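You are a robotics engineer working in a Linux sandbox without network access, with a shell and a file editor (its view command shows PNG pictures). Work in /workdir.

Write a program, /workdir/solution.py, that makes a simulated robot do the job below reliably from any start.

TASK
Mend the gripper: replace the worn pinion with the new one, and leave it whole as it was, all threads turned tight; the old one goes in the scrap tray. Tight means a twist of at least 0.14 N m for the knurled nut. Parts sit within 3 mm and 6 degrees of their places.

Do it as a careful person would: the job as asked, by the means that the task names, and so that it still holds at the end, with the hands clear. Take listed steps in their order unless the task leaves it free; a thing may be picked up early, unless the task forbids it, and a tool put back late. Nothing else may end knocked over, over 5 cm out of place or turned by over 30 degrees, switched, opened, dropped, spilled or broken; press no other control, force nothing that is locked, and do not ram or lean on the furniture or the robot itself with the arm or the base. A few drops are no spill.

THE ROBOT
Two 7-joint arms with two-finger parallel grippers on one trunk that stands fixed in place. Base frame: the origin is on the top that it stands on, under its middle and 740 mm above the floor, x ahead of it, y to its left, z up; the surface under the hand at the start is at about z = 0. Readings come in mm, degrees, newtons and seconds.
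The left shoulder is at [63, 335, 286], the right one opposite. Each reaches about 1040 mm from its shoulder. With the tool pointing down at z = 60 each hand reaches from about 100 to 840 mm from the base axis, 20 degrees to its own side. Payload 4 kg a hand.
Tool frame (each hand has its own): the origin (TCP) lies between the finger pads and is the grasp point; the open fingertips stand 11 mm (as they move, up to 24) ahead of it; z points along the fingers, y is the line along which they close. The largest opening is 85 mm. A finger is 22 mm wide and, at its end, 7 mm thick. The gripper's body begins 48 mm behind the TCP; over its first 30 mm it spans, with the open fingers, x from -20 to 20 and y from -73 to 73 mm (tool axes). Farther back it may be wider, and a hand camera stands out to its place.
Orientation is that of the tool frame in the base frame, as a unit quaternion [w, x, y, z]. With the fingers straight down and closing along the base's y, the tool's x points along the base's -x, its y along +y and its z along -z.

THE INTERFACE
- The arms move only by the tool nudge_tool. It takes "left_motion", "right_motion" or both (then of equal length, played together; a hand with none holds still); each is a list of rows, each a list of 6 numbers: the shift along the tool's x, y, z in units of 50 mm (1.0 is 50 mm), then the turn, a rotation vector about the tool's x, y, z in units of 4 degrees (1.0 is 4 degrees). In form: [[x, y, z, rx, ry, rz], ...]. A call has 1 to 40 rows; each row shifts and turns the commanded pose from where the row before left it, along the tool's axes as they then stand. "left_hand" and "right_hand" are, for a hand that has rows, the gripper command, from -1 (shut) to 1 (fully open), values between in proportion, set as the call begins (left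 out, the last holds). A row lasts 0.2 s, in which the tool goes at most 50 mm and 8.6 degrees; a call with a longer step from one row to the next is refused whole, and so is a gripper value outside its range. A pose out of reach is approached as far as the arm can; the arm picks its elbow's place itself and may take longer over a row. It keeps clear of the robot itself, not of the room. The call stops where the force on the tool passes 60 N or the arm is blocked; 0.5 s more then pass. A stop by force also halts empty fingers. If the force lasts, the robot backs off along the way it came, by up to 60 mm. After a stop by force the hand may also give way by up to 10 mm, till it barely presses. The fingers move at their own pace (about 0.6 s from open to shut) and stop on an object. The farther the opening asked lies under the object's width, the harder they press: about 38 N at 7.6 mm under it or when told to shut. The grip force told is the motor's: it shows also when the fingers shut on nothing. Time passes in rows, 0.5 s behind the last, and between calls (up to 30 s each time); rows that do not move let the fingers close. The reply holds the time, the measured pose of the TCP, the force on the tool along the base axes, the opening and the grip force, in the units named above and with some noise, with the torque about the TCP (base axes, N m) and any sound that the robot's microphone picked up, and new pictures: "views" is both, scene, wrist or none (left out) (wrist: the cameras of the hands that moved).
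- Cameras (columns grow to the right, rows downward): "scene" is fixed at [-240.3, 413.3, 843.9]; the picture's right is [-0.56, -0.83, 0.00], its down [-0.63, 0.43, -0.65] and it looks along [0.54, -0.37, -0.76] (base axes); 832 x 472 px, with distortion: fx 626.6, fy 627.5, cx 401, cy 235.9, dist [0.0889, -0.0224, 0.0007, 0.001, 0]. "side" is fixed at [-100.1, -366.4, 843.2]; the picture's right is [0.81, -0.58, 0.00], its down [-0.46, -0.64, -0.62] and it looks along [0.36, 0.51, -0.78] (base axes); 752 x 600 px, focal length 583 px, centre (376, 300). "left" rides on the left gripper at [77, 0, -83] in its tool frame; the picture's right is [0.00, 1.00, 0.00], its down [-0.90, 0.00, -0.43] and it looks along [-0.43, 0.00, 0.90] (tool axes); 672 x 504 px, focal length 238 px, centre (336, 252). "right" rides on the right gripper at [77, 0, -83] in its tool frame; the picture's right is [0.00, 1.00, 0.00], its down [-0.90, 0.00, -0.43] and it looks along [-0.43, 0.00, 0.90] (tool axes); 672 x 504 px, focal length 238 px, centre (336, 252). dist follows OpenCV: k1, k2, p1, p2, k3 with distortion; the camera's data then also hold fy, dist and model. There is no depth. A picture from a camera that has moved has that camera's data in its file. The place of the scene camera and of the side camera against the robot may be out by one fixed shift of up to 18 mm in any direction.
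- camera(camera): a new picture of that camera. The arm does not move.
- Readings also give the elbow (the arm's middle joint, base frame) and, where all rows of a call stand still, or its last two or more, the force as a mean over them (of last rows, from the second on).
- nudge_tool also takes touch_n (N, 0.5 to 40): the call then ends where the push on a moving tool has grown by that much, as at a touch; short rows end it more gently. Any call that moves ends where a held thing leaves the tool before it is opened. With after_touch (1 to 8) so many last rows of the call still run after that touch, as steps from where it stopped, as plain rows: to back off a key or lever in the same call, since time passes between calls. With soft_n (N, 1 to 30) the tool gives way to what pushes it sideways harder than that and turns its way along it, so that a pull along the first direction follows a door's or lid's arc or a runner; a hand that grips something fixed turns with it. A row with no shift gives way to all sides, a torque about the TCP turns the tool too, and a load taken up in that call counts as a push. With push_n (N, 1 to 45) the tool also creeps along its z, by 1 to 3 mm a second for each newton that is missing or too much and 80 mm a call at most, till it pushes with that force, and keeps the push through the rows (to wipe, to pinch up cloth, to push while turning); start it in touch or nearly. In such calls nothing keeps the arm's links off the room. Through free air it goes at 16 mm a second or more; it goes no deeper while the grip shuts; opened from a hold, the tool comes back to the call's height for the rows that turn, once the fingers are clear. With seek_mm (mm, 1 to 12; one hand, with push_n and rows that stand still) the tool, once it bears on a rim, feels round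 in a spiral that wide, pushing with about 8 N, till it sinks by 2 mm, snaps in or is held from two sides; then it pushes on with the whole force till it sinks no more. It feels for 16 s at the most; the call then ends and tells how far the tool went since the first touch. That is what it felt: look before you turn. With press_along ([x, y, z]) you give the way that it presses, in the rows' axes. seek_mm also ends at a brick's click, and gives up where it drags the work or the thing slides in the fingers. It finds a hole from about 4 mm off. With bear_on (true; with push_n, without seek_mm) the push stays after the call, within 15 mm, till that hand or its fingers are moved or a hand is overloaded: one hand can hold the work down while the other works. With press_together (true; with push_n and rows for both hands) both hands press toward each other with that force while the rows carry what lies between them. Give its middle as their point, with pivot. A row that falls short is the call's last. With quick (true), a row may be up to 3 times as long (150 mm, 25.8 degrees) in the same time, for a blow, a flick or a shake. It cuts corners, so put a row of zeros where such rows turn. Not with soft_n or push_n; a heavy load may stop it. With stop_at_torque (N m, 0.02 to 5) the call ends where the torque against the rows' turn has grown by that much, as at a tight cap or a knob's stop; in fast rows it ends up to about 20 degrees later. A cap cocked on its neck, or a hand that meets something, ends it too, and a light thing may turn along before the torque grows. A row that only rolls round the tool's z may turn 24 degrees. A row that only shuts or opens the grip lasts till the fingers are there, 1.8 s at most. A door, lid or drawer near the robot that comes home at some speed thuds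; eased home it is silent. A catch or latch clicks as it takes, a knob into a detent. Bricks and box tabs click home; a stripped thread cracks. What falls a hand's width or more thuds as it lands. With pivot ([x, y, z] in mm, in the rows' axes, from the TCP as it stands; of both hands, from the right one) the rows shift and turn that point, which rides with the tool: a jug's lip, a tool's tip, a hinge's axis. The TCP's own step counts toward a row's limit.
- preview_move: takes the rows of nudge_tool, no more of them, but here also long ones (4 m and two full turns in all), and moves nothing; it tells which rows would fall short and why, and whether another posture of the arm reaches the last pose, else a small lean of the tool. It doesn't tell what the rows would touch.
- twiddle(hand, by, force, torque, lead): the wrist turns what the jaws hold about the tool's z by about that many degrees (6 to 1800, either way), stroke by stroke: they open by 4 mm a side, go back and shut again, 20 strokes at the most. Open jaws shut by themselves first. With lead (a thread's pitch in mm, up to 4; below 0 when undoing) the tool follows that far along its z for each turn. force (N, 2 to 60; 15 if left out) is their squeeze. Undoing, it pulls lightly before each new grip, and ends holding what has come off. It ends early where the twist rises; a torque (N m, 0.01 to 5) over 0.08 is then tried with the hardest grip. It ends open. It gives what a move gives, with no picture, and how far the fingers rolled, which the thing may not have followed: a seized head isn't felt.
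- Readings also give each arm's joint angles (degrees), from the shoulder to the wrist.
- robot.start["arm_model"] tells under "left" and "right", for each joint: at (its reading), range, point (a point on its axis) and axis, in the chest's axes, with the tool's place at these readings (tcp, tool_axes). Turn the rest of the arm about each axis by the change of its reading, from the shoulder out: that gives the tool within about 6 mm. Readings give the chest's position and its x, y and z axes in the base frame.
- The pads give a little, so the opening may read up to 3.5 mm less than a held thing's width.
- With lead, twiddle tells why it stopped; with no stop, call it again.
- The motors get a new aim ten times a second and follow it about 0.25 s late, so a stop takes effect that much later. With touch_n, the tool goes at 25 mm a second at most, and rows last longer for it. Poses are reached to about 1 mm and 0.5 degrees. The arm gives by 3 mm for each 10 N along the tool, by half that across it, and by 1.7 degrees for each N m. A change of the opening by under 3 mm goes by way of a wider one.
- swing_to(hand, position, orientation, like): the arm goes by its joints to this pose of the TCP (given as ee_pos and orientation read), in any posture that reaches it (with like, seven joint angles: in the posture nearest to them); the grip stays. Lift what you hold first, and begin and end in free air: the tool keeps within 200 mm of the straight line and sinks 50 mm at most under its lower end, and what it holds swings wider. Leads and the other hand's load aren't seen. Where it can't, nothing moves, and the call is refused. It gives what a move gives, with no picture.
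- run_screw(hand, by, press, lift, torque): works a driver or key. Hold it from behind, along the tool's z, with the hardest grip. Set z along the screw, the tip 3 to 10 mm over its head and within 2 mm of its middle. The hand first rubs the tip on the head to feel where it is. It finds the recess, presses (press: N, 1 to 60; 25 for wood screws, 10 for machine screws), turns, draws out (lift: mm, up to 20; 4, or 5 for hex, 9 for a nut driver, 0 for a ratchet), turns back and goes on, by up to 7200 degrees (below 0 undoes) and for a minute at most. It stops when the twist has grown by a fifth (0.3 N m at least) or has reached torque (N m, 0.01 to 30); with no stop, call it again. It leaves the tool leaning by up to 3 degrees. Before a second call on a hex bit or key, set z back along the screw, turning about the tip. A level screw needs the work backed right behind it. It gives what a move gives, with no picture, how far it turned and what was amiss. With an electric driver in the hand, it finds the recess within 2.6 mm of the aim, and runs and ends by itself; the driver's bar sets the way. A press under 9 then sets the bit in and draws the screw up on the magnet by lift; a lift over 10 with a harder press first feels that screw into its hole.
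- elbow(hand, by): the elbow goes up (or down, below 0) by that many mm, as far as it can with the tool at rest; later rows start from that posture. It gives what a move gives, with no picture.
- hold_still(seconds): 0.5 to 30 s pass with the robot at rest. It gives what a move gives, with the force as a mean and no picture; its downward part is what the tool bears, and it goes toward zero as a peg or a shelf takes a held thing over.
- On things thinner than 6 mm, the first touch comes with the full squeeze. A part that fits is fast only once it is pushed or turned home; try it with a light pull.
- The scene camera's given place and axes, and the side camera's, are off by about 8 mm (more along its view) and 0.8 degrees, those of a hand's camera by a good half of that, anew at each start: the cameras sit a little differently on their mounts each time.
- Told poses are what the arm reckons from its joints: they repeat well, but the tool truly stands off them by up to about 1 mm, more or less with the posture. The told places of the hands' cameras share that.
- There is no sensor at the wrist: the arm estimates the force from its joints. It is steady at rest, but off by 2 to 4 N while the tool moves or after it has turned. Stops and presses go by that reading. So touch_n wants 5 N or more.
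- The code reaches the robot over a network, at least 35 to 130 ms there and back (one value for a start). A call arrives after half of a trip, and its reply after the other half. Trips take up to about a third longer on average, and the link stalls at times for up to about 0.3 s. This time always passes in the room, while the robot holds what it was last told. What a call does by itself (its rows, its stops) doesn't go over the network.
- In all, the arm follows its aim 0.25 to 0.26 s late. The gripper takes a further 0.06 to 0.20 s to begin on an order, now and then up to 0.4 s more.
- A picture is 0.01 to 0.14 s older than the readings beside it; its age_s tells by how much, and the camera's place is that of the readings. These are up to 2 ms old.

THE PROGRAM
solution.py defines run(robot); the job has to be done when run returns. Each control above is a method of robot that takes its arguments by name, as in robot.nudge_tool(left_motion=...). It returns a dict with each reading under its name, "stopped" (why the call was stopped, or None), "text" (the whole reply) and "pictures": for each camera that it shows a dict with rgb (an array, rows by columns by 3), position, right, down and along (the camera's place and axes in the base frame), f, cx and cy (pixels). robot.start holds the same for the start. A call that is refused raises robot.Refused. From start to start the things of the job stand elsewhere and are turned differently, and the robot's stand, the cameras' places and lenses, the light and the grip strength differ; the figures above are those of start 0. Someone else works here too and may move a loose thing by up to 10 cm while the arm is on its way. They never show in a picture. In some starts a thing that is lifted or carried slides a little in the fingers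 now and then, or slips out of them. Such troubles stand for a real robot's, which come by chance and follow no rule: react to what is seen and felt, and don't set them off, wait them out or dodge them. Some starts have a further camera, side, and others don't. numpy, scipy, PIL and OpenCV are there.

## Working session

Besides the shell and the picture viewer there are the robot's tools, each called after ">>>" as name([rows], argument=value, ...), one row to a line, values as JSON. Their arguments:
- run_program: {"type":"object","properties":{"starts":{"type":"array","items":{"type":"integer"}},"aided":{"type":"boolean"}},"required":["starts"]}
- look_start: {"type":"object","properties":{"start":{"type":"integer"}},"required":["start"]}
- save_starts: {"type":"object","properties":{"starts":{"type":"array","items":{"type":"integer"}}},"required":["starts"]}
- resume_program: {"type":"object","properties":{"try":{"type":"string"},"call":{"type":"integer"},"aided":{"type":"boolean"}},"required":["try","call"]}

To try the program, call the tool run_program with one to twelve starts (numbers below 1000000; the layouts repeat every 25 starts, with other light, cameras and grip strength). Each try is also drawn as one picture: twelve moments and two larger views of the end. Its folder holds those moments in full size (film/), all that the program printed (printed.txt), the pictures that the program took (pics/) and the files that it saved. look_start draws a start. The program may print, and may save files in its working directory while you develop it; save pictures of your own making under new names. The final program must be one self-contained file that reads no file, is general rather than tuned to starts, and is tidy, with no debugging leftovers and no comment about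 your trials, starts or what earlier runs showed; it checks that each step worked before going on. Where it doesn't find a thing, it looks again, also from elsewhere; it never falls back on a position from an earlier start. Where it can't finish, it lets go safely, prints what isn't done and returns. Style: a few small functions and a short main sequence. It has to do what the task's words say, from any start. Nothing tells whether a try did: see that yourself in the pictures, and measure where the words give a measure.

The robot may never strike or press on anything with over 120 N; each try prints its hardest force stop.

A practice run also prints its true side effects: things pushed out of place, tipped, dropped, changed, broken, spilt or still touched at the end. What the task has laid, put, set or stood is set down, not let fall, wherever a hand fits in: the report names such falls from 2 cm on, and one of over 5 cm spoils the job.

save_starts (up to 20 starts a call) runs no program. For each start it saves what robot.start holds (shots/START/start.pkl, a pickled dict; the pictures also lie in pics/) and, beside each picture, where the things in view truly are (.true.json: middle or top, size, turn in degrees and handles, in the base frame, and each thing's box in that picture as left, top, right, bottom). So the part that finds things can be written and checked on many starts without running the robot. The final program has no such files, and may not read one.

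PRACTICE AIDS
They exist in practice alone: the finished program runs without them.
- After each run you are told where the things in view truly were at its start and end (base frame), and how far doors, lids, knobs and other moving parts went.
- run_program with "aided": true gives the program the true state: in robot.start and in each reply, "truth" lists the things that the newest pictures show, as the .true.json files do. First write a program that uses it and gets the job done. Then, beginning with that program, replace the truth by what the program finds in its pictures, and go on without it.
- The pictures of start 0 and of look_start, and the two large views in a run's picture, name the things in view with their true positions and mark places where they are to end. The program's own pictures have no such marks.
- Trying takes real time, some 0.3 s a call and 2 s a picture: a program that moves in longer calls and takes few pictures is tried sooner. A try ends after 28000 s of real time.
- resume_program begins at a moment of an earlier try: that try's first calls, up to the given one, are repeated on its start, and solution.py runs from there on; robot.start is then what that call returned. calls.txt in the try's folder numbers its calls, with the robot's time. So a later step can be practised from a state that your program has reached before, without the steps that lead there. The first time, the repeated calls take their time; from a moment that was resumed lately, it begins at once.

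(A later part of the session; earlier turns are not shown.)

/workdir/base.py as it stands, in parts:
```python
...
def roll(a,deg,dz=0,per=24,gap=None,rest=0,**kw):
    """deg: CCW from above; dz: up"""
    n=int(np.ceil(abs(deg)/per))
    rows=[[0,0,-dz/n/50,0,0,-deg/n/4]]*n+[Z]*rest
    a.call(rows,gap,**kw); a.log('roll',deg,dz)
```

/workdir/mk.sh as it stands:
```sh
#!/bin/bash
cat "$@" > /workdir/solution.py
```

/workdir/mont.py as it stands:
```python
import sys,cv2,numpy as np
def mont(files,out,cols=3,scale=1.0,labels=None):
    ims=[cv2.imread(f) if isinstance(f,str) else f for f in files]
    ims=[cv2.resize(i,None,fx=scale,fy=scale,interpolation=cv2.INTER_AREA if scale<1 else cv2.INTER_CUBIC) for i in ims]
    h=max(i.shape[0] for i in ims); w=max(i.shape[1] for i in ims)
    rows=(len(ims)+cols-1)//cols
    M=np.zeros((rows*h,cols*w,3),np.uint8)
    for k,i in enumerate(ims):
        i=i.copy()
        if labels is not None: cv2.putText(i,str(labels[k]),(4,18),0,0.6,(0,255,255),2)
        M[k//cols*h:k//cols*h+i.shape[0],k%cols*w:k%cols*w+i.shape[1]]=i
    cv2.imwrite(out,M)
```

```bash
cd /workdir; grep -v -e 'housing' -e 'leaflet' -e 'dish' -e 'tray' runs/008_start0/printed.txt | sed -e 's/the force on the tool changed.*//' -e 's/ \[[0-9.]*, [0-9.]*, [0-9.]*\] \(-\?[0-9.]* [0-9]*\)$/ \1/' | awk 'NR>=13 && NR<=122' | grep -v ' 125.\? *\] |' | cut -c1-170; python3 -c "
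from mont import *
import glob
f=sorted(glob.glob('runs/008_start0/pics/*right.png'))
g=lambda x:(255*(cv2.resize(cv2.imread(x)[170:370,236:436],None,fx=1.25,fy=1.25,interpolation=cv2.INTER_CUBIC)/255.)**.7).astype(np.uint8)
mont([g(x) for x in f[1:]],'v/b.png',8,1,[x[-13:-10] for x in f[1:]])
"
```

```text
     bearing bridge [330.0, -120.0, 9.0] -49.0 0
go [216.2  82.3  87. ] | 236.8 27 [216.6, 82.5, 87.1] y-84.0 [0. 0.] F [-0.8, 0.1, 1.0] g 30.4 0.2
go [216.2  82.3  72. ] | 238.1 28 [216.5, 83.0, 71.4] y-84.0 [0. 0.] F [1.5, 0.1, 0.0] g 30.4 0.0
grip 17 | 239.1 29 [216.5, 83.1, 72.4] y-84.0 [0. 0.] F [1.2, -0.1, -0.1] g 20.7 14.7
go [216.2  82.3  97. ] | 240.7 32 [217.0, 83.4, 97.4] y-84.1 [0. 0.] F [0.6, 0.7, -0.7] g 20.7 14.7
go [200 -50  30] | 245.5 42 [200.0, -48.9, 30.0] y-84.0 [0. 0.] F [1.5, 0.7, -0.1] g 20.7 14.5
go [200 -50  18] | 247.2 45 [200.5, -48.7, 24.5] y-84.0 [0. 0.] F [-0.7, -0.7, 0.8] g 20.7 15.1 stopped in row 5 (right hand): 
grip 32 | 248.7 47 [200.5, -48.7, 24.5] y-84.0 [0. 0.] F [-0.4, -0.7, 0.3] g 32.5 0.1
     ball bearing [201.0, -50.0, 4.0] -49.0 0
go [216.2  82.3  77. ] | 252.9 52 [216.2, 82.3, 76.7] y-84.0 [0. 0.] F [-0.9, -0.3, -0.5] g 24.5 0.0
go [216.2  82.3  62. ] | 254.1 53 [216.5, 81.1, 62.0] y-84.0 [0. 0.] F [1.0, 0.3, -0.8] g 24.5 0.1
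grip 11 | 255.3 55 [216.9, 81.9, 62.2] y-84.0 [0. 0.] F [0.7, 0.3, -0.8] g 15.6 18.9
go [216.2  82.3  87. ] | 257.0 57 [216.7, 81.5, 86.8] y-84.0 [0. 0.] F [0.3, 0.0, -0.2] g 15.6 19.3
go [ 230 -130   46] | 262.3 65 [229.5, -130.3, 45.8] y-84.0 [0. 0.] F [0.3, -0.7, -0.5] g 15.6 18.6
go [ 230 -130   34] | 263.8 67 [230.2, -130.5, 40.3] y-84.0 [0. 0.] F [0.4, -0.3, 0.9] g 15.6 18.1 stopped in row 5 (right hand): 
grip 26 | 265.4 69 [230.2, -130.4, 40.3] y-84.0 [0. 0.] F [0.3, 0.1, 0.6] g 26.0 0.1
     worn pinion [230.0, -130.0, 15.0] -49.0 0
go [120 130 150] | 269.4 75 [119.5, 130.2, 149.9] y-89.8 [ 0.1 -0.1] F [-0.1, 1.2, -0.5] g 26.0 0.2
mast right hand would fall short: row 7, 8, 9, 10, 11, 12 (row 7: the arm would meet the robot's body; short by 4.0 mm and 2.0 degrees; no clear posture reaches the last 
platform right hand would fall short: row 12, 13, 14, 15 (row 12: the arm would meet the robot's body; short by 13.0 mm and 8.0 degrees; no clear posture reaches the last
cam right hand would fall short: row 11, 12, 13, 14, 15 (row 11: the arm would meet the robot's body; short by 4.0 mm and 2.0 degrees; no clear posture reaches the last p
cam2 every row is in reach
pin every row is in reach
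pin2 every row is in reach
pin3 every row is in reach
{'name': 'pinion', 'centre': [31.0, 81.0, 11.0], 'size': [28.0, 28.0, 22.0], 'yaw': 100.0, 'tilt': 0, 'foot_top_z': [0.0, 22.0]}
go [31. 81. 51.] | 273.9 82 [30.3, 81.2, 50.7] y-85.2 [0.3 0. ] F [0.2, 1.5, 1.0] g 29.9 0.1
go [31. 81. 36.] | 275.1 83 [30.8, 81.0, 36.0] y-85.2 [0.3 0.2] F [-0.3, -0.5, 0.1] g 29.9 0.1
grip 11 | 276.8 85 [31.1, 81.0, 36.0] y-85.2 [0.3 0.2] F [-0.3, -0.4, 0.1] g 16.0 18.8
go [31. 81. 61.] | 278.7 87 [31.4, 81.2, 60.8] y-85.2 [0.3 0.2] F [-0.3, -0.9, -1.9] g 16.0 18.4
     pinion [32.0, 81.0, 101.0] 100.0 0
go [216.2  82.3  98. ] | 282.9 94 [216.1, 82.0, 98.3] y-84.2 [0.3 0. ] F [0.4, -1.0, -0.5] g 16.0 18.6
     finger rack [218.0, 70.0, 52.0] -49.0 0
     finger rack [215.0, 94.0, 52.0] 131.0 0
     pinion [216.0, 82.0, 73.0] 101.0 0
go [216.2  82.3  58. ] | 287.8 101 [215.8, 82.4, 62.0] y-84.2 [0.3 0.2] F [-1.2, -0.3, 0.0] g 16.0 18.9 stopped in row 20 (right hand): 
     finger rack [218.0, 70.0, 52.0] -49.0 0
     finger rack [215.0, 94.0, 52.0] 131.0 0
     pinion [216.0, 82.0, 37.0] 101.0 0
grip 24 | 288.9 102 [216.0, 82.3, 62.0] y-84.2 [0.3 0.2] F [-0.9, -0.4, -0.1] g 24.0 0.0
     finger rack [218.0, 70.0, 52.0] -49.0 0
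     finger rack [215.0, 94.0, 52.0] 131.0 0
     pinion [216.0, 82.0, 37.0] 101.0 0
go [200.  -50.   39.5] | 293.0 108 [199.6, -49.8, 39.5] y-84.2 [-0.2 -0.2] F [0.5, -0.1, 0.6] g 32.0 0.0
go [200.  -50.   24.5] | 294.4 109 [200.0, -50.2, 24.6] y-84.2 [-0.1 -0.1] F [-0.2, -0.2, -0.2] g 32.0 0.0
grip 17 | 295.6 110 [199.9, -50.4, 24.4] y-84.2 [-0.1 -0.1] F [-0.3, -0.4, 0.0] g 20.7 15.2
go [200.  -50.   49.5] | 297.3 112 [200.1, -49.9, 49.9] y-84.1 [-0.1 -0.1] F [-1.3, -0.5, -0.8] g 20.7 15.1
go [216.2  82.3  88. ] | 302.2 118 [215.7, 81.7, 88.0] y-84.2 [ 0.1 -0.1] F [0.0, -0.3, -1.0] g 16.8 0.1
go [216.2  82.3  68. ] | 304.8 121 [216.2, 81.9, 67.8] y-84.1 [ 0.  -0.2] F [-1.0, -0.4, 0.0] g 16.8 0.1
grip 30 | 305.9 122 [216.2, 81.9, 67.8] y-84.1 [ 0.  -0.2] F [-0.9, -0.6, 0.0] g 29.9 0.0
     ball bearing [184.0, -94.0, 10.0] 152.0 38
go [ 330 -120   46] | 310.5 127 [329.1, -120.0, 45.8] y-84.2 [0. 0.] F [-0.6, -0.6, -0.6] g 42.0 0.1
go [ 330 -120   31] | 312.0 128 [330.4, -119.9, 30.4] y-84.2 [-0.2 -0. ] F [-0.9, 0.0, -0.5] g 42.0 0.0
grip 24 | 313.2 129 [330.4, -120.3, 31.8] y-84.2 [0. 0.] F [-1.5, -0.2, 2.1] g 29.6 22.2
go [ 330 -120   56] | 314.8 131 [330.4, -119.9, 56.3] y-84.2 [0. 0.] F [-0.6, -0.2, -1.1] g 29.6 21.8
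go [216.2  82.3 103. ] | 319.3 137 [216.8, 81.9, 102.7] y-84.1 [0. 0.] F [0.0, -0.2, 0.1] g 29.6 22.0
     bearing bridge [217.0, 82.0, 80.0] -49.0 0
go [216.2  82.3  79. ] | 322.4 141 [216.9, 82.2, 83.5] y-84.1 [0. 0.] F [-0.3, -0.9, -0.5] g 29.6 22.0 stopped in row 12 (right hand): 
     bearing bridge [217.0, 83.0, 61.0] -49.0 0
grip 40 | 323.5 143 [216.4, 81.4, 83.6] y-84.1 [0. 0.] F [-0.6, -0.7, -0.5] g 40.5 0.1
     bearing bridge [217.0, 83.0, 61.0] -49.0 0
go [300 -61  53] | 327.8 148 [298.8, -61.4, 52.8] y-60.0 [-0.1 -0.2] F [-0.1, -0.5, -0.6] g 36.4 0.0
go [300 -61  38] | 329.2 149 [299.2, -61.0, 37.7] y-59.9 [-0.  -0.3] F [-0.4, 0.2, -0.3] g 36.4 0.1
grip 17 | 330.4 150 [299.2, -60.9, 37.6] y-59.9 [-0.  -0.3] F [-0.4, 0.3, -0.4] g 21.2 14.8
go [300 -61  63] | 332.0 152 [299.6, -61.8, 63.1] y-60.0 [-0.  -0.3] F [-0.6, 0.6, -0.1] g 21.2 14.4
roll 100 0 | 337.4 159 [243.7, 106.3, 125.0] y39.9 [-0.2  0.2] F [-1.4, -3.4, -0.4] g 21.2 14.3
go [244.1 106.6 112. ] | 339.2 162 [243.3, 106.6, 112.5] y40.2 [-0.   0.1] F [-1.0, -4.0, 0.0] g 21.2 15.1
     knurled nut [250.0, -60.0, 15.0] 42.0 0
     knurled nut [244.0, 107.0, 90.0] 145.0 0
go [244.1 106.6  98. ] | 341.6 166 [244.0, 106.1, 101.7] y40.2 [-0.   0.1] F [0.0, 1.2, 1.2] g 21.2 14.4 stopped in row 8 (right hand): 
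     knurled nut [250.0, -60.0, 15.0] 42.0 0
     knurled nut [244.0, 107.0, 79.0] 145.0 0
go [244.  106.1 100.2] | 342.5 168 [244.0, 106.1, 101.6] y40.2 [-0.   0.1] F [-0.3, 0.5, 3.3] g 21.2 14.7
roll -288 -1.2 | 346.9 178 [244.2, 106.0, 100.3] y111.6 [0.  0.3] F [4.7, 3.8, 2.8] g 21.2 14.7
[-0.77, 0.39, 0.15]
go [244.  106.1 102. ] | 347.9 179 [244.2, 106.0, 100.3] y111.6 [-0.   0.2] F [5.8, 5.8, -3.5] g 21.2 14.2
go [244.  106.1  99. ] | 348.7 182 [244.2, 106.0, 100.3] y111.6 [-0.   0.2] F [4.9, 4.2, 2.7] g 21.2 14.2
     knurled nut [250.0, -60.0, 15.0] 42.0 0
     knurled nut [244.0, 107.0, 78.0] -143.0 0
grip 30 | 349.8 183 [243.0, 106.4, 99.1] y112.0 [-0.   0.2] F [2.0, 5.4, 0.1] g 29.9 0.1
roll 288 0 | 354.2 186 [243.0, 106.0, 99.0] y40.2 [-0.   0.1] F [-0.5, 0.0, -0.1] g 29.9 0.1
grip 17 | 355.4 188 [243.4, 105.9, 98.7] y40.1 [0. 0.] F [-1.8, -2.4, 0.6] g 21.6 14.6
roll -288 -1.2 | 359.9 197 [244.4, 105.5, 98.0] y111.8 [0.2 0. ] F [3.6, 2.7, 0.0] g 21.6 14.6
```

View /workdir/v/b.png

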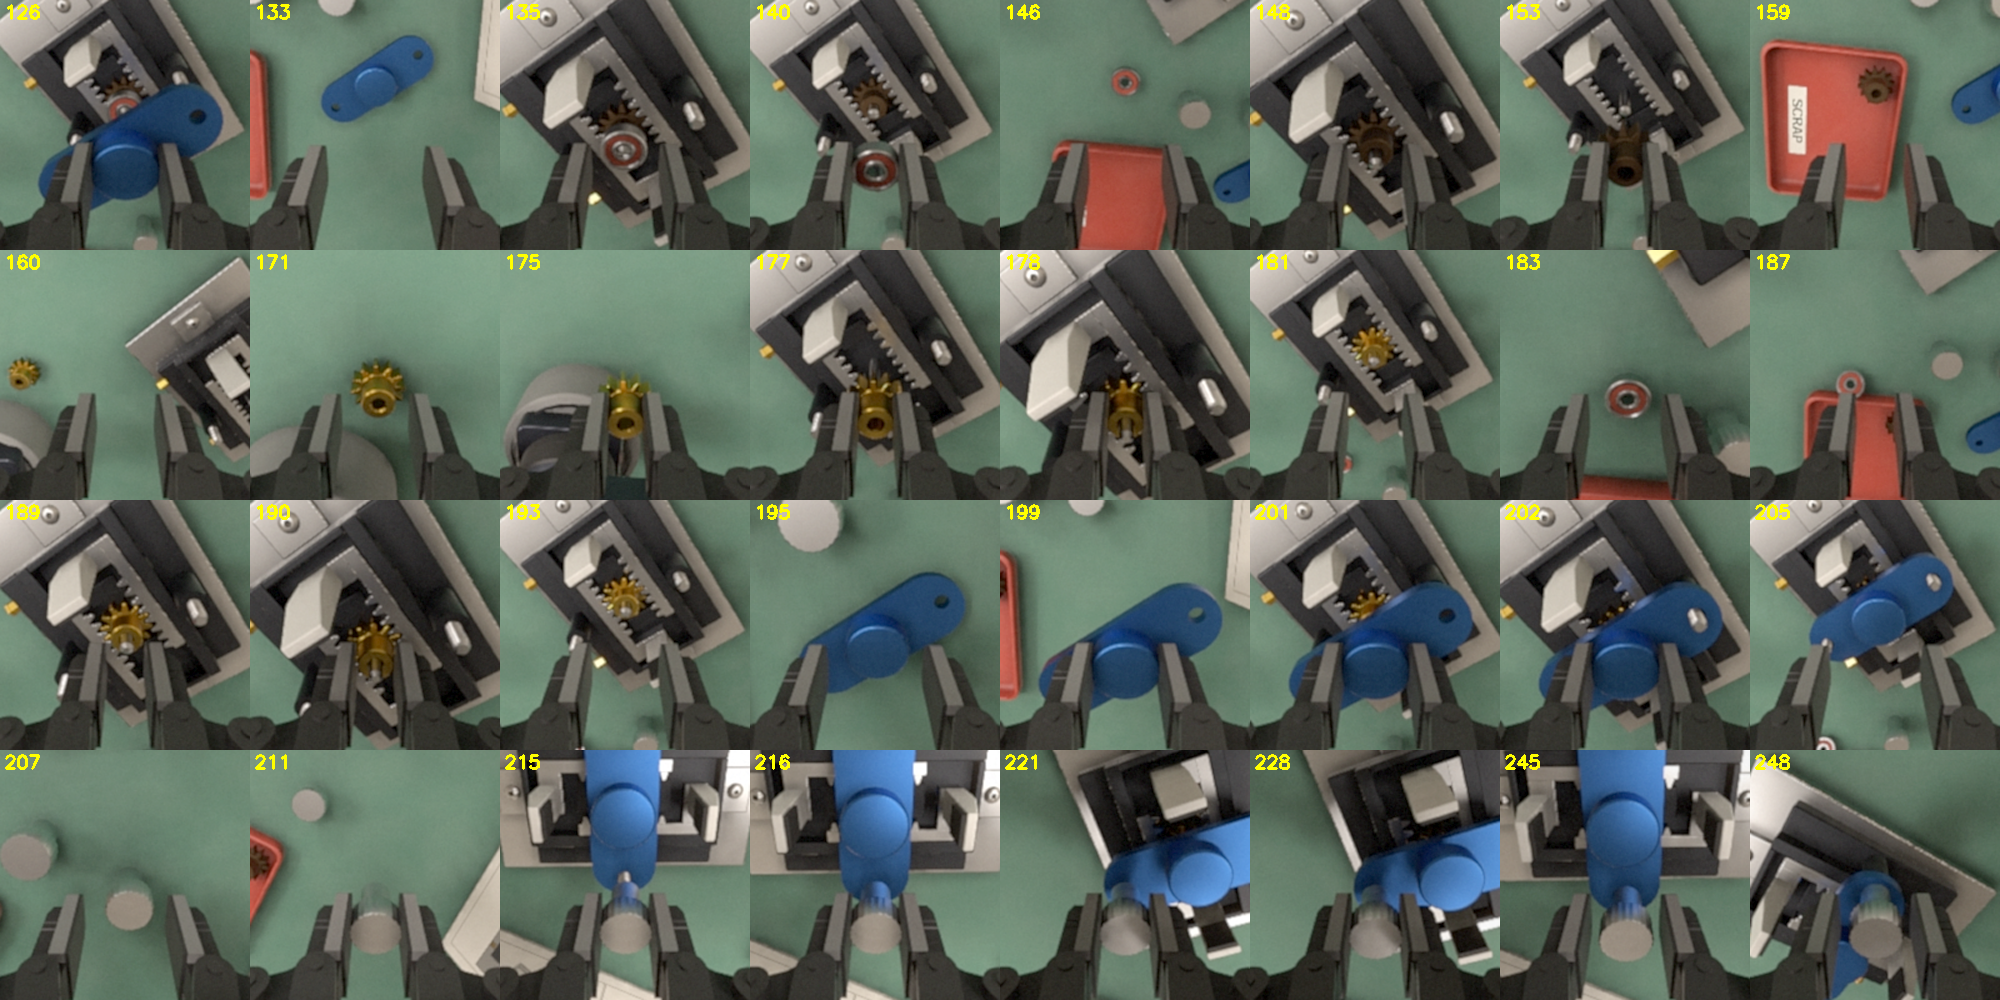

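```bash
cd /workdir; cat > m_motion.py <<'E'
import cv2
import numpy as np
from scipy import ndimage, optimize
from scipy.spatial.transform import Rotation

UP = np.array([0.0, 0.0, 1.0])
STILL = [0.0] * 6


class Trouble(Exception):
    """A step did not work."""


def turn(rotvec):
    return Rotation.from_rotvec(rotvec, degrees=True).as_matrix()


def heading(yaw):
    return np.array([np.cos(np.radians(yaw)), np.sin(np.radians(yaw)), 0.0])


def wrap(angle, period=360.0):
    return (angle + period / 2) % period - period / 2


def at_height(point, z):
    return np.array([point[0], point[1], z], float)


def tool_axes(yaw, lean=(0, 0)):
    return turn([*lean, 0.0]) @ turn(UP * yaw) @ np.diag([-1.0, 1.0, -1.0])


def rows_between(a, b, step, spin=8.0):
    """Rows for a straight move between two poses (x, y, z, yaw, lean x, lean y)."""
    change = b - a
    if np.linalg.norm(change[4:]) < 1 and np.linalg.norm(change[:3]) < 0.05:
        spin = 23.0
    count = int(np.ceil(max(np.linalg.norm(change[:3]) / step, (abs(change[3]) + np.linalg.norm(change[4:])) / spin, 1)))
    poses = [a + change * k / count for k in range(count + 1)]
    rows = []
    for p, q in zip(poses, poses[1:]):
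        here, there = tool_axes(p[3], p[4:]), tool_axes(q[3], q[4:])
        shift = here.T @ (np.round(q[:3] - a[:3], 1) - np.round(p[:3] - a[:3], 1))
        rotvec = Rotation.from_matrix(here.T @ there).as_rotvec(degrees=True)
        rows.append([float(v) for v in (*shift / 50, *rotvec / 4)])
    return rows


class Hand:
    def __init__(self, robot, side):
        self.robot, self.side, self.reply = robot, side, robot.start
        self.aim = np.zeros(6)
        self.resync()

    def read(self, name):
        return np.array(self.reply[f"{self.side}_{name}"])

    @property
    def position(self):
        return self.read("ee_pos")

    @property
    def axes(self):
        return Rotation.from_quat(np.roll(self.read("orientation"), -1)).as_matrix()

    def resync(self):
        along = -self.axes[:, 2]
        hinge = np.cross(UP, along)
        lean = hinge * np.degrees(np.arccos(np.clip(along[2], -1, 1))) / max(np.linalg.norm(hinge), 1e-9)
        across = turn(-lean) @ self.axes[:, 1]
        yaw = np.degrees(np.arctan2(-across[0], across[1]))
        self.aim = np.array([*self.position, self.aim[3] + wrap(yaw - self.aim[3]), *lean[:2]])

    def play(self, rows, gap=None, **options):
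        if gap is not None:
            options[f"{self.side}_hand"] = float(np.clip(gap / 42.5 - 1, -1, 1))
        self.reply = self.robot.nudge_tool(**{f"{self.side}_motion": rows}, **options)

    def go(self, p, yaw=None, lean=(0,0), step=35, gap=None, rest=0, **kw):
        b=np.array([*p, self.aim[3] if yaw is None else yaw, *lean],float)
        rows=rows_between(self.aim,b,step)+[STILL]*rest
        while len(rows)>40:
            self.play(rows[:40],gap); rows=rows[40:]
        self.play(rows,gap,**kw)
        self.aim=b
        err=np.linalg.norm(self.position-b[:3])
        if self.reply['stopped'] or err>2.5:
            if 'touch_n' not in kw: print('SHORT',self.side,b,self.position,self.reply['text'].split('\n')[-3:])
            self.resync()
E
cat > e7.py <<'E'
import time,pickle
def thing(r,name):
    return [t for t in r['truth'] if t['name']==name and 'centre' in t]
def run(robot):
    t0=time.time()
    R,L=Hand(robot,'right'),Hand(robot,'left')
    log=[]
    def snap(h,tag,*a,**k):
        h.go(*a,views='wrist',rest=1,**k)
        r=dict(h.reply); r.pop('text'); log.append((tag,h.side,r))
    L.go(at_height(L.position,380))
    snap(L,'L0',[330,480,380],150)
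    print('L',L.read('joint angles'),L.read('elbow'))
    R.reply=L.reply
    R.go(at_height(R.position,370))
    snap(R,'S0',[260,-130,330],-20,(0,15))
    snap(R,'S1',[260,170,330],-20,(0,15))
    print('R',R.read('joint angles'),R.read('elbow'))
    snap(R,'S2',[200,130,300],-100)
    h=thing(R.reply,'bearing bridge')[0]; H=np.array(h['centre'])
    snap(R,'C0',at_height(H,190),-100)
    snap(R,'C1',at_height(H,135),-40)
    snap(R,'C2',at_height(H,120),-110)
    snap(R,'C3',at_height(H,135),-190)
    print('survey',R.reply['clock'],time.time()-t0)
    P=[t for _,_,r in log for t in thing(r,'pinion')][-1]
    p=np.array(P['centre'])
    R.go(at_height(H,170),-90)
    yaw=-30 if p[0]>H[0]+60 else -170 if p[1]>H[1]+80 and p[0]<150 else -90
    def rep(tag):
        t=thing(R.reply,'pinion')
        if t: print(tag,R.reply['clock'],'rel',np.round(R.axes.T@(np.array(t[0]['centre'])-R.position),1),t[0]['centre'],t[0]['yaw'],t[0]['tilt'],R.read('finger_gap'),R.read('finger_force'),[l for l in R.reply['text'].split('\n') if not l.startswith(('left','right','chest','clock'))])
        return t
    for c in range(7):
        snap(R,'P',at_height(p,130),yaw,gap=40)
        t=rep('look')
        if not t or t[0]['tilt']>8: break
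        if np.linalg.norm(t[0]['centre']-p)>4:
            print('MOVED',p,t[0]['centre']); p=np.array(t[0]['centre']); R.go(at_height(p,130))
        R.go(p+[0,0,25],step=12)
        R.play([STILL],gap=0 if c%2 else 12); rep('grip')
        R.go(p+[0,0,45],step=5); rep('up1')
        R.go(p+[0,0,110]); rep('up2')
        R.go(p+[30,-70,110]); rep('side')
        R.go(p+[0,0,110]); rep('back')
        R.go(p+[0,0,35],views='wrist'); rep('down')
        R.go(p+[0,0,22],step=3,touch_n=5)
        R.play([STILL],gap=30)
    pickle.dump(log,open('log.pkl','wb'))
    print('end',R.reply['clock'],time.time()-t0)
E
./mk.sh m_motion.py e7.py
```

```text
(no output)
```

>>> run_program(starts=[6,7,12,15], aided=true)

```text
start 6: the program ran to its end; ended at 118 s after 81 calls; force stops 0; side effects: none; picture: runs/009_start6/film.png
truly, at the start (base frame, mm): gripper housing middle [225.0, 49.0, 34.0], turned -66.0 degrees; finger rack middle [223.0, 37.0, 52.0], turned -66.0 degrees; finger rack middle [227.0, 60.0, 52.0], turned 114.0 degrees; pinion middle [57.0, 242.0, 11.0], turned 130.0 degrees; bearing bridge middle [225.0, 49.0, 61.0], turned -66.0 degrees; knurled nut middle [191.0, 34.0, 73.0], turned -66.0 degrees; knurled nut middle [259.0, 64.0, 73.0], turned -66.0 degrees; worn pinion middle [225.0, 49.0, 37.0], turned -66.0 degrees; scrap tray top [200.0, -170.0, 4.0], turned 90.0 degrees; leaflet middle [474.0, 37.0, 133.0], turned -98.0 degrees; scrap tray middle [200.0, -170.0, 8.0], turned -90.0 degrees; spares dish middle [200.0, 320.0, 8.0], turned -90.0 degrees
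truly, at the end (base frame, mm): gripper housing middle [225.0, 49.0, 34.0], turned -66.0 degrees; finger rack middle [223.0, 37.0, 52.0], turned -66.0 degrees; finger rack middle [227.0, 60.0, 52.0], turned 114.0 degrees; pinion middle [57.0, 242.0, 11.0], turned 130.0 degrees; bearing bridge middle [225.0, 49.0, 61.0], turned -66.0 degrees; knurled nut middle [191.0, 34.0, 73.0], turned -66.0 degrees; knurled nut middle [259.0, 64.0, 73.0], turned -66.0 degrees; worn pinion middle [225.0, 49.0, 37.0], turned -66.0 degrees; scrap tray top [200.0, -170.0, 4.0], turned 90.0 degrees; spares dish middle [200.0, 320.0, 8.0], turned -90.0 degrees; scrap tray middle [200.0, -170.0, 8.0], turned -90.0 degrees; leaflet middle [474.0, 37.0, 133.0], turned -98.0 degrees
  242.         46.       -154.706293    0.          0.      ] [ 69.6 212.7 121.2] ["right joints allow a turn about the tool's z of: [80.0, 0.0]", 'chest position: [-0.1, -0.1, 285.8]', 'chest axes: [[1.0, 0.0, 0.0], [0.0, 1.0, 0.0], [0.0, 0.0, 1.0]]']
down 103.5 rel [  1.3 -31.6 110.3] [57.0, 242.0, 11.0] 130.0 0 0.0 35.1 []
SHORT right [  57.  242.  130. -170.    0.    0.] [ 68.6 213.5 120.3] ["right joints allow a turn about the tool's z of: [0.0, 0.0]", 'chest position: [-0.1, -0.1, 285.8]', 'chest axes: [[1.0, 0.0, 0.0], [0.0, 1.0, 0.0], [0.0, 0.0, 1.0]]']
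look 108.7 rel [  1.9 -30.5 109.4] [57.0, 242.0, 11.0] 130.0 0 40.0 0.1 []
SHORT right [  57.        242.         36.       -154.706293    0.          0.      ] [ 68.6 213.5 120.3] ["right joints allow a turn about the tool's z of: [0.0, 0.0]", 'chest position: [-0.1, -0.1, 285.8]', 'chest axes: [[1.0, 0.0, 0.0], [0.0, 1.0, 0.0], [0.0, 0.0, 1.0]]']
grip 110.9 rel [  1.9 -30.5 109.4] [57.0, 242.0, 11.0] 130.0 0 12.0 0.1 []
SHORT right [  57.        242.         56.       -154.706293    0.          0.      ] [ 68.6 213.5 120.3] ["right joints allow a turn about the tool's z of: [0.0, 0.0]", 'chest position: [-0.1, -0.1, 285.8]', 'chest axes: [[1.0, 0.0, 0.0], [0.0, 1.0, 0.0], [0.0, 0.0, 1.0]]']
up1 111.7 rel [  1.9 -30.5 109.4] [57.0, 242.0, 11.0] 130.0 0 12.0 0.0 []
SHORT right [  57.        242.        121.       -154.706293    0.          0.      ] [ 68.6 213.5 120.3] ["right joints allow a turn about the tool's z of: [0.0, 0.0]", 'chest position: [-0.1, -0.1, 285.8]', 'chest axes: [[1.0, 0.0, 0.0], [0.0, 1.0, 0.0], [0.0, 0.0, 1.0]]']
up2 112.5 rel [  1.9 -30.5 109.4] [57.0, 242.0, 11.0] 130.0 0 12.0 0.0 []
side 113.6 rel [  2.  -76.6 109.9] [57.0, 242.0, 11.0] 130.0 0 12.0 0.1 []
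SHORT right [  57.        242.        121.       -154.706293    0.          0.      ] [ 70.  212.5 121.2] ["right joints allow a turn about the tool's z of: [0.0, 0.0]", 'chest position: [-0.1, -0.1, 285.8]', 'chest axes: [[1.0, 0.0, 0.0], [0.0, 1.0, 0.0], [0.0, 0.0, 1.0]]']
back 114.6 rel [  0.7 -32.7 110.1] [57.0, 242.0, 11.0] 130.0 0 12.0 0.0 []
SHORT right [  57.        242.         46.       -154.706293    0.          0.      ] [ 69.1 213.4 118.3] ["right joints allow a turn about the tool's z of: [0.0, 0.0]", 'chest position: [-0.1, -0.1, 285.8]', 'chest axes: [[1.0, 0.0, 0.0], [0.0, 1.0, 0.0], [0.0, 0.0, 1.0]]']
down 115.4 rel [  1.1 -31.3 107.2] [57.0, 242.0, 11.0] 130.0 0 12.0 0.2 []
end 117.8 180.62068033218384

start 7: the program ran to its end; ended at 101 s after 93 calls; force stops 0; side effects: none; picture: runs/009_start7/film.png
truly, at the start (base frame, mm): gripper housing middle [162.0, -32.0, 34.0], turned -66.0 degrees; finger rack middle [160.0, -43.0, 52.0], turned -66.0 degrees; finger rack middle [163.0, -20.0, 52.0], turned 114.0 degrees; pinion middle [284.0, 146.0, 11.0], turned -23.0 degrees; bearing bridge middle [162.0, -32.0, 61.0], turned -66.0 degrees; knurled nut middle [128.0, -47.0, 73.0], turned -66.0 degrees; knurled nut middle [195.0, -16.0, 73.0], turned -66.0 degrees; worn pinion middle [162.0, -32.0, 37.0], turned -66.0 degrees; scrap tray top [200.0, -270.0, 4.0], turned 90.0 degrees; leaflet middle [460.0, -59.0, 133.0], turned -80.0 degrees
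truly, at the end (base frame, mm): gripper housing middle [162.0, -32.0, 34.0], turned -66.0 degrees; finger rack middle [160.0, -43.0, 52.0], turned -66.0 degrees; finger rack middle [163.0, -20.0, 52.0], turned 114.0 degrees; pinion middle [284.0, 146.0, 11.0], turned -23.0 degrees; bearing bridge middle [162.0, -32.0, 61.0], turned -66.0 degrees; knurled nut middle [128.0, -47.0, 73.0], turned -66.0 degrees; knurled nut middle [195.0, -16.0, 73.0], turned -66.0 degrees; worn pinion middle [162.0, -32.0, 37.0], turned -66.0 degrees; scrap tray top [200.0, -270.0, 4.0], turned 90.0 degrees; leaflet middle [460.0, -59.0, 133.0], turned -80.0 degrees; spares dish middle [200.0, 220.0, 8.0], turned -90.0 degrees; scrap tray middle [200.0, -270.0, 8.0], turned -90.0 degrees
 125.5] [284.0, 146.0, 11.0] -23.0 0 0.0 30.6 []
SHORT right [284. 146. 130. -30.   0.   0.] [273.5  13.3 122. ] ["right joints allow a turn about the tool's z of: [0.0, -360.0]", 'chest position: [-0.0, 0.1, 285.9]', 'chest axes: [[1.0, 0.0, 0.0], [0.0, 1.0, 0.0], [0.0, 0.0, 1.0]]']
look 91.5 rel [ 14.5 121.8 122.4] [284.0, 146.0, 11.0] -23.0 0 40.0 0.1 []
SHORT right [284.        146.         36.        -14.3780997   0.          0.       ] [274.2  14.3 120.8] ["right joints allow a turn about the tool's z of: [0.0, -360.0]", 'chest position: [-0.0, 0.1, 285.9]', 'chest axes: [[1.0, 0.0, 0.0], [0.0, 1.0, 0.0], [0.0, 0.0, 1.0]]']
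grip 93.4 rel [ 15.3 120.7 121.2] [284.0, 146.0, 11.0] -23.0 0 12.0 0.0 []
SHORT right [284.         146.          56.         -14.49190675   0.
   0.        ] [274.8  15.6 118.1] ["right joints allow a turn about the tool's z of: [0.0, -360.0]", 'chest position: [-0.0, 0.1, 285.9]', 'chest axes: [[1.0, 0.0, 0.0], [0.0, 1.0, 0.0], [0.0, 0.0, 1.0]]']
up1 94.4 rel [ 14.5 119.7 118.4] [284.0, 146.0, 11.0] -23.0 0 12.0 0.1 []
SHORT right [284.         146.         121.         -13.92258846   0.
   0.        ] [274.7  17.1 118. ] ["right joints allow a turn about the tool's z of: [0.0, -360.0]", 'chest position: [-0.0, 0.1, 285.9]', 'chest axes: [[1.0, 0.0, 0.0], [0.0, 1.0, 0.0], [0.0, 0.0, 1.0]]']
up2 95.2 rel [ 14.1 118.3 118.1] [284.0, 146.0, 11.0] -23.0 0 12.0 0.1 []
SHORT right [314.          76.         121.         -13.92258846   0.
   0.        ] [276.6  18.2 119.3] ["right joints allow a turn about the tool's z of: [0.0, -360.0]", 'chest position: [-0.0, 0.1, 285.9]', 'chest axes: [[1.0, 0.0, 0.0], [0.0, 1.0, 0.0], [0.0, 0.0, 1.0]]']
side 96.0 rel [ 14.3 116.9 119.4] [284.0, 146.0, 11.0] -23.0 0 12.0 0.0 []
SHORT right [284.         146.         121.         -13.33923968   0.
   0.        ] [276.3  19.6 119.2] ["right joints allow a turn about the tool's z of: [0.0, -360.0]", 'chest position: [-0.0, 0.1, 285.9]', 'chest axes: [[1.0, 0.0, 0.0], [0.0, 1.0, 0.0], [0.0, 0.0, 1.0]]']
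back 96.8 rel [ 13.7 115.6 119.1] [284.0, 146.0, 11.0] -23.0 0 12.0 0.2 []
SHORT right [284.         146.          46.         -13.33923968   0.
   0.        ] [276.9  20.4 118. ] ["right joints allow a turn about the tool's z of: [0.0, -360.0]", 'chest position: [-0.0, 0.1, 285.9]', 'chest axes: [[1.0, 0.0, 0.0], [0.0, 1.0, 0.0], [0.0, 0.0, 1.0]]']
down 97.7 rel [ 13.3 114.9 117.9] [284.0, 146.0, 11.0] -23.0 0 12.0 0.0 []
end 101.0 156.26128673553467

start 12: the program ran to its end; ended at 122 s after 81 calls; force stops 0; side effects: none; picture: runs/009_start12/film.png
truly, at the start (base frame, mm): gripper housing middle [166.0, 21.0, 34.0], turned -60.0 degrees; finger rack middle [166.0, 9.0, 52.0], turned -60.0 degrees; finger rack middle [167.0, 33.0, 52.0], turned 120.0 degrees; pinion middle [130.0, 185.0, 15.0], turned 16.0 degrees; bearing bridge middle [166.0, 21.0, 61.0], turned -60.0 degrees; knurled nut middle [134.0, 2.0, 73.0], turned -60.0 degrees; knurled nut middle [199.0, 39.0, 73.0], turned -60.0 degrees; worn pinion middle [166.0, 21.0, 37.0], turned -60.0 degrees; scrap tray top [200.0, -270.0, 4.0], turned 90.0 degrees; leaflet middle [425.0, -24.0, 133.0], turned -81.0 degrees; scrap tray middle [200.0, -270.0, 8.0], turned -90.0 degrees; spares dish middle [153.0, 226.0, 8.0], turned -90.0 degrees
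truly, at the end (base frame, mm): gripper housing middle [166.0, 21.0, 34.0], turned -60.0 degrees; finger rack middle [166.0, 9.0, 52.0], turned -60.0 degrees; finger rack middle [167.0, 33.0, 52.0], turned 120.0 degrees; pinion middle [130.0, 186.0, 15.0], turned 19.0 degrees; bearing bridge middle [166.0, 21.0, 61.0], turned -60.0 degrees; knurled nut middle [134.0, 2.0, 73.0], turned -60.0 degrees; knurled nut middle [199.0, 39.0, 73.0], turned -60.0 degrees; worn pinion middle [166.0, 21.0, 37.0], turned -60.0 degrees; scrap tray top [200.0, -270.0, 4.0], turned 90.0 degrees; spares dish middle [153.0, 226.0, 8.0], turned -90.0 degrees; leaflet middle [425.0, -24.0, 133.0], turned -81.0 degrees
ip 59.9 rel [ 0.4 -0.3 25.3] [130.0, 186.0, 15.0] 17.0 0 16.1 21.3 []
up1 61.2 rel [ 0.3  0.2 24.9] [130.0, 185.0, 35.0] 17.0 0 16.1 20.6 []
up2 62.2 rel [ 0.3  0.1 25.5] [130.0, 185.0, 100.0] 17.0 0 16.1 20.8 []
side 63.4 rel [ 0.4 -0.4 24.9] [160.0, 116.0, 100.0] 17.0 1 16.1 20.7 []
back 64.5 rel [ 0.6  0.  24.7] [130.0, 185.0, 100.0] 17.0 0 16.1 21.1 []
down 65.7 rel [ 0.4 -0.1 24.9] [130.0, 186.0, 25.0] 17.0 0 16.1 21.7 []
look 69.8 rel [ -0.4  -0.8 115.8] [130.0, 186.0, 15.0] 17.0 0 40.0 0.0 []
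grip 73.1 rel [ 0.9 -0.2 25.1] [131.0, 185.0, 15.0] 18.0 0 15.6 44.3 []
up1 74.5 rel [ 0.  -0.3 25.5] [130.0, 185.0, 35.0] 18.0 0 15.6 43.7 []
up2 75.4 rel [ 1.1 -0.5 24.9] [131.0, 185.0, 101.0] 18.0 0 15.6 44.5 []
side 76.5 rel [ 0.8 -0.4 25.4] [161.0, 115.0, 100.0] 18.0 0 15.6 44.0 []
back 77.7 rel [ 0.5 -0.6 25.2] [130.0, 185.0, 100.0] 18.0 0 15.6 43.6 []
down 78.8 rel [ 0.9 -0.4 24.7] [131.0, 186.0, 25.0] 18.0 0 15.6 43.5 []
look 83.0 rel [  1.5  -1.2 115.2] [131.0, 186.0, 15.0] 18.0 0 40.8 0.0 []
grip 87.0 rel [ 0.5  0.1 25.2] [131.0, 185.0, 15.0] 19.0 1 15.6 20.9 []
up1 88.3 rel [-0.2 -0.6 25.2] [130.0, 185.0, 35.0] 19.0 1 15.6 21.1 []
up2 89.3 rel [ 0.5 -0.3 24.8] [131.0, 185.0, 101.0] 19.0 1 15.6 21.0 []
side 90.4 rel [ 0.3 -0.7 25.3] [161.0, 116.0, 100.0] 19.0 0 15.6 21.2 []
back 91.6 rel [-0.   0.1 24.9] [130.0, 185.0, 100.0] 19.0 1 15.6 21.2 []
down 92.7 rel [ 0.  -0.  25.6] [130.0, 185.0, 24.0] 19.0 1 15.6 20.8 []
look 96.7 rel [ -0.2   0.6 116.1] [130.0, 185.0, 15.0] 19.0 0 40.0 0.0 []
grip 100.0 rel [ 0.  -0.1 25.6] [130.0, 185.0, 15.0] 19.0 0 15.6 43.5 []
up1 101.4 rel [ 0.3  0.  25.9] [130.0, 185.0, 34.0] 19.0 0 15.6 43.9 []
up2 102.3 rel [ 0.5 -0.2 25.2] [130.0, 185.0, 100.0] 19.0 0 15.6 43.8 []
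side 103.5 rel [ 0.2 -0.6 25.4] [160.0, 116.0, 100.0] 19.0 0 15.6 43.5 []
back 104.6 rel [ 0.1 -0.1 25.5] [130.0, 185.0, 99.0] 19.0 0 15.6 43.3 []
down 105.8 rel [-0.2 -0.1 25.5] [130.0, 186.0, 25.0] 19.0 0 15.6 43.5 []
look 109.7 rel [  0.4  -1.1 114.9] [130.0, 186.0, 15.0] 19.0 0 40.3 0.0 []
grip 113.4 rel [-0.1 -0.1 24.6] [130.0, 185.0, 15.0] 19.0 0 15.6 20.5 []
up1 114.7 rel [ 0.5  0.  24.4] [131.0, 185.0, 36.0] 19.0 0 15.6 20.8 []
up2 115.7 rel [-0.1 -0.6 24.5] [130.0, 185.0, 101.0] 19.0 0 15.6 20.8 []
side 116.8 rel [ 0.1 -0.6 24.8] [160.0, 115.0, 100.0] 19.0 0 15.6 21.0 []
back 118.0 rel [ 0.2 -0.3 24.2] [131.0, 185.0, 100.0] 19.0 0 15.6 20.7 []
down 119.1 rel [-0.1 -0.7 24.2] [130.0, 186.0, 25.0] 19.0 0 15.6 21.2 []
end 121.8 206.88328528404236

start 15: the program ran to its end; ended at 125 s after 82 calls; force stops 0; side effects: none; picture: runs/009_start15/film.png
truly, at the start (base frame, mm): gripper housing middle [136.0, 39.0, 34.0], turned -103.0 degrees; finger rack middle [127.0, 31.0, 52.0], turned -103.0 degrees; finger rack middle [144.0, 47.0, 52.0], turned 77.0 degrees; pinion middle [295.0, 101.0, 11.0], turned -74.0 degrees; bearing bridge middle [136.0, 39.0, 61.0], turned -103.0 degrees; knurled nut middle [100.0, 47.0, 73.0], turned -103.0 degrees; knurled nut middle [172.0, 31.0, 73.0], turned -103.0 degrees; worn pinion middle [136.0, 39.0, 37.0], turned -103.0 degrees; scrap tray top [200.0, -170.0, 4.0], turned 90.0 degrees; leaflet middle [465.0, 31.0, 133.0], turned -92.0 degrees; scrap tray middle [200.0, -170.0, 8.0], turned -90.0 degrees; spares dish middle [200.0, 320.0, 8.0], turned -90.0 degrees
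truly, at the end (base frame, mm): gripper housing middle [136.0, 39.0, 34.0], turned -103.0 degrees; finger rack middle [127.0, 31.0, 52.0], turned -103.0 degrees; finger rack middle [144.0, 47.0, 52.0], turned 77.0 degrees; pinion middle [337.0, 172.0, 11.0], turned -69.0 degrees; bearing bridge middle [136.0, 39.0, 61.0], turned -103.0 degrees; knurled nut middle [100.0, 47.0, 73.0], turned -103.0 degrees; knurled nut middle [172.0, 31.0, 73.0], turned -103.0 degrees; worn pinion middle [136.0, 39.0, 37.0], turned -103.0 degrees; scrap tray top [200.0, -170.0, 4.0], turned 90.0 degrees; leaflet middle [465.0, 31.0, 133.0], turned -92.0 degrees; spares dish middle [200.0, 320.0, 8.0], turned -90.0 degrees; scrap tray middle [200.0, -170.0, 8.0], turned -90.0 degrees
, 172.0, 11.0] -75.0 1 16.1 13.6 []
up1 63.6 rel [-0.   0.2 25.1] [336.0, 172.0, 31.0] -75.0 1 16.1 13.5 []
up2 64.5 rel [-0.3  0.2 25.3] [336.0, 172.0, 96.0] -75.0 1 16.1 13.8 []
side 65.7 rel [ 0.3 -0.1 25. ] [365.0, 102.0, 97.0] -75.0 1 16.1 14.2 []
back 66.8 rel [-0.4  0.1 24.7] [336.0, 172.0, 96.0] -75.0 1 16.1 14.2 []
down 68.0 rel [-0.3  0.1 25.3] [336.0, 172.0, 21.0] -75.0 1 16.1 13.8 []
look 72.2 rel [  0.6   0.3 118.9] [336.0, 172.0, 11.0] -75.0 0 40.3 0.0 []
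grip 75.5 rel [ 0.4 -0.1 24.8] [336.0, 172.0, 11.0] -75.0 0 16.1 34.7 []
up1 76.9 rel [ 0.4 -0.3 24.3] [336.0, 172.0, 32.0] -75.0 0 16.1 35.3 []
up2 77.8 rel [ 0.4 -0.2 25.1] [336.0, 171.0, 96.0] -75.0 0 16.1 35.5 []
side 79.0 rel [ 0.5  0.3 24.7] [366.0, 101.0, 96.0] -75.0 0 16.1 34.4 []
back 80.2 rel [ 0.5  0.4 24.5] [336.0, 172.0, 96.0] -75.0 0 16.1 34.8 []
down 81.3 rel [ 0.4  0.1 24.2] [336.0, 172.0, 21.0] -75.0 0 16.1 35.1 []
look 85.5 rel [ 1.000e-01 -1.000e-01  1.195e+02] [336.0, 172.0, 11.0] -75.0 0 40.0 0.0 []
grip 89.4 rel [-0.1  0.3 24.8] [336.0, 172.0, 11.0] -75.0 0 16.1 12.9 []
up1 90.7 rel [-0.3  0.2 24.3] [336.0, 172.0, 32.0] -75.0 0 16.1 13.3 []
up2 91.7 rel [-0.2  0.2 25.3] [336.0, 172.0, 96.0] -75.0 0 16.1 13.8 []
side 92.9 rel [-0.2 -0.3 25.1] [366.0, 102.0, 96.0] -75.0 0 16.1 13.9 []
back 94.0 rel [-0.4 -0.5 24.4] [336.0, 171.0, 96.0] -75.0 0 16.1 13.8 []
down 95.2 rel [-0.3 -0.3 25.1] [336.0, 172.0, 21.0] -75.0 0 16.1 13.2 []
look 99.2 rel [  0.2  -0.4 119.4] [336.0, 172.0, 11.0] -75.0 0 40.3 0.0 []
grip 102.6 rel [ 0.1  0.1 24.8] [336.0, 172.0, 11.0] -75.0 1 16.1 34.9 []
up1 103.9 rel [ 0.3  0.2 25. ] [336.0, 172.0, 31.0] -75.0 1 16.1 34.7 []
up2 104.9 rel [ 0.2 -0.7 24.5] [335.0, 171.0, 97.0] -75.0 1 16.1 35.0 []
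side 106.0 rel [-0.4 -0.5 24. ] [365.0, 101.0, 97.0] -75.0 1 16.1 35.5 []
back 107.2 rel [ 0.1 -0.  25.2] [336.0, 172.0, 96.0] -75.0 1 16.1 35.2 []
down 108.4 rel [ 0.1  0.2 25.1] [336.0, 172.0, 21.0] -75.0 1 16.1 35.3 []
look 112.6 rel [  0.5   1.  119.6] [336.0, 172.0, 11.0] -69.0 0 40.0 0.1 []
grip 116.7 rel [-0.3  0.5 25.1] [336.0, 172.0, 11.0] -69.0 0 16.1 13.2 []
up1 118.0 rel [ 0.1  0.1 25.1] [336.0, 171.0, 31.0] -69.0 0 16.1 13.5 []
up2 119.0 rel [-0.6 -0.5 24.8] [336.0, 171.0, 96.0] -69.0 0 16.1 14.0 []
side 120.2 rel [-0.7  0.1 25.4] [366.0, 101.0, 96.0] -69.0 1 16.1 13.0 []
back 121.3 rel [ 0.1 -0.2 25.3] [336.0, 172.0, 96.0] -69.0 0 16.1 13.1 []
down 122.5 rel [-0.3 -0.4 25. ] [335.0, 171.0, 21.0] -69.0 0 16.1 13.9 []
end 125.3 206.38622450828552
```

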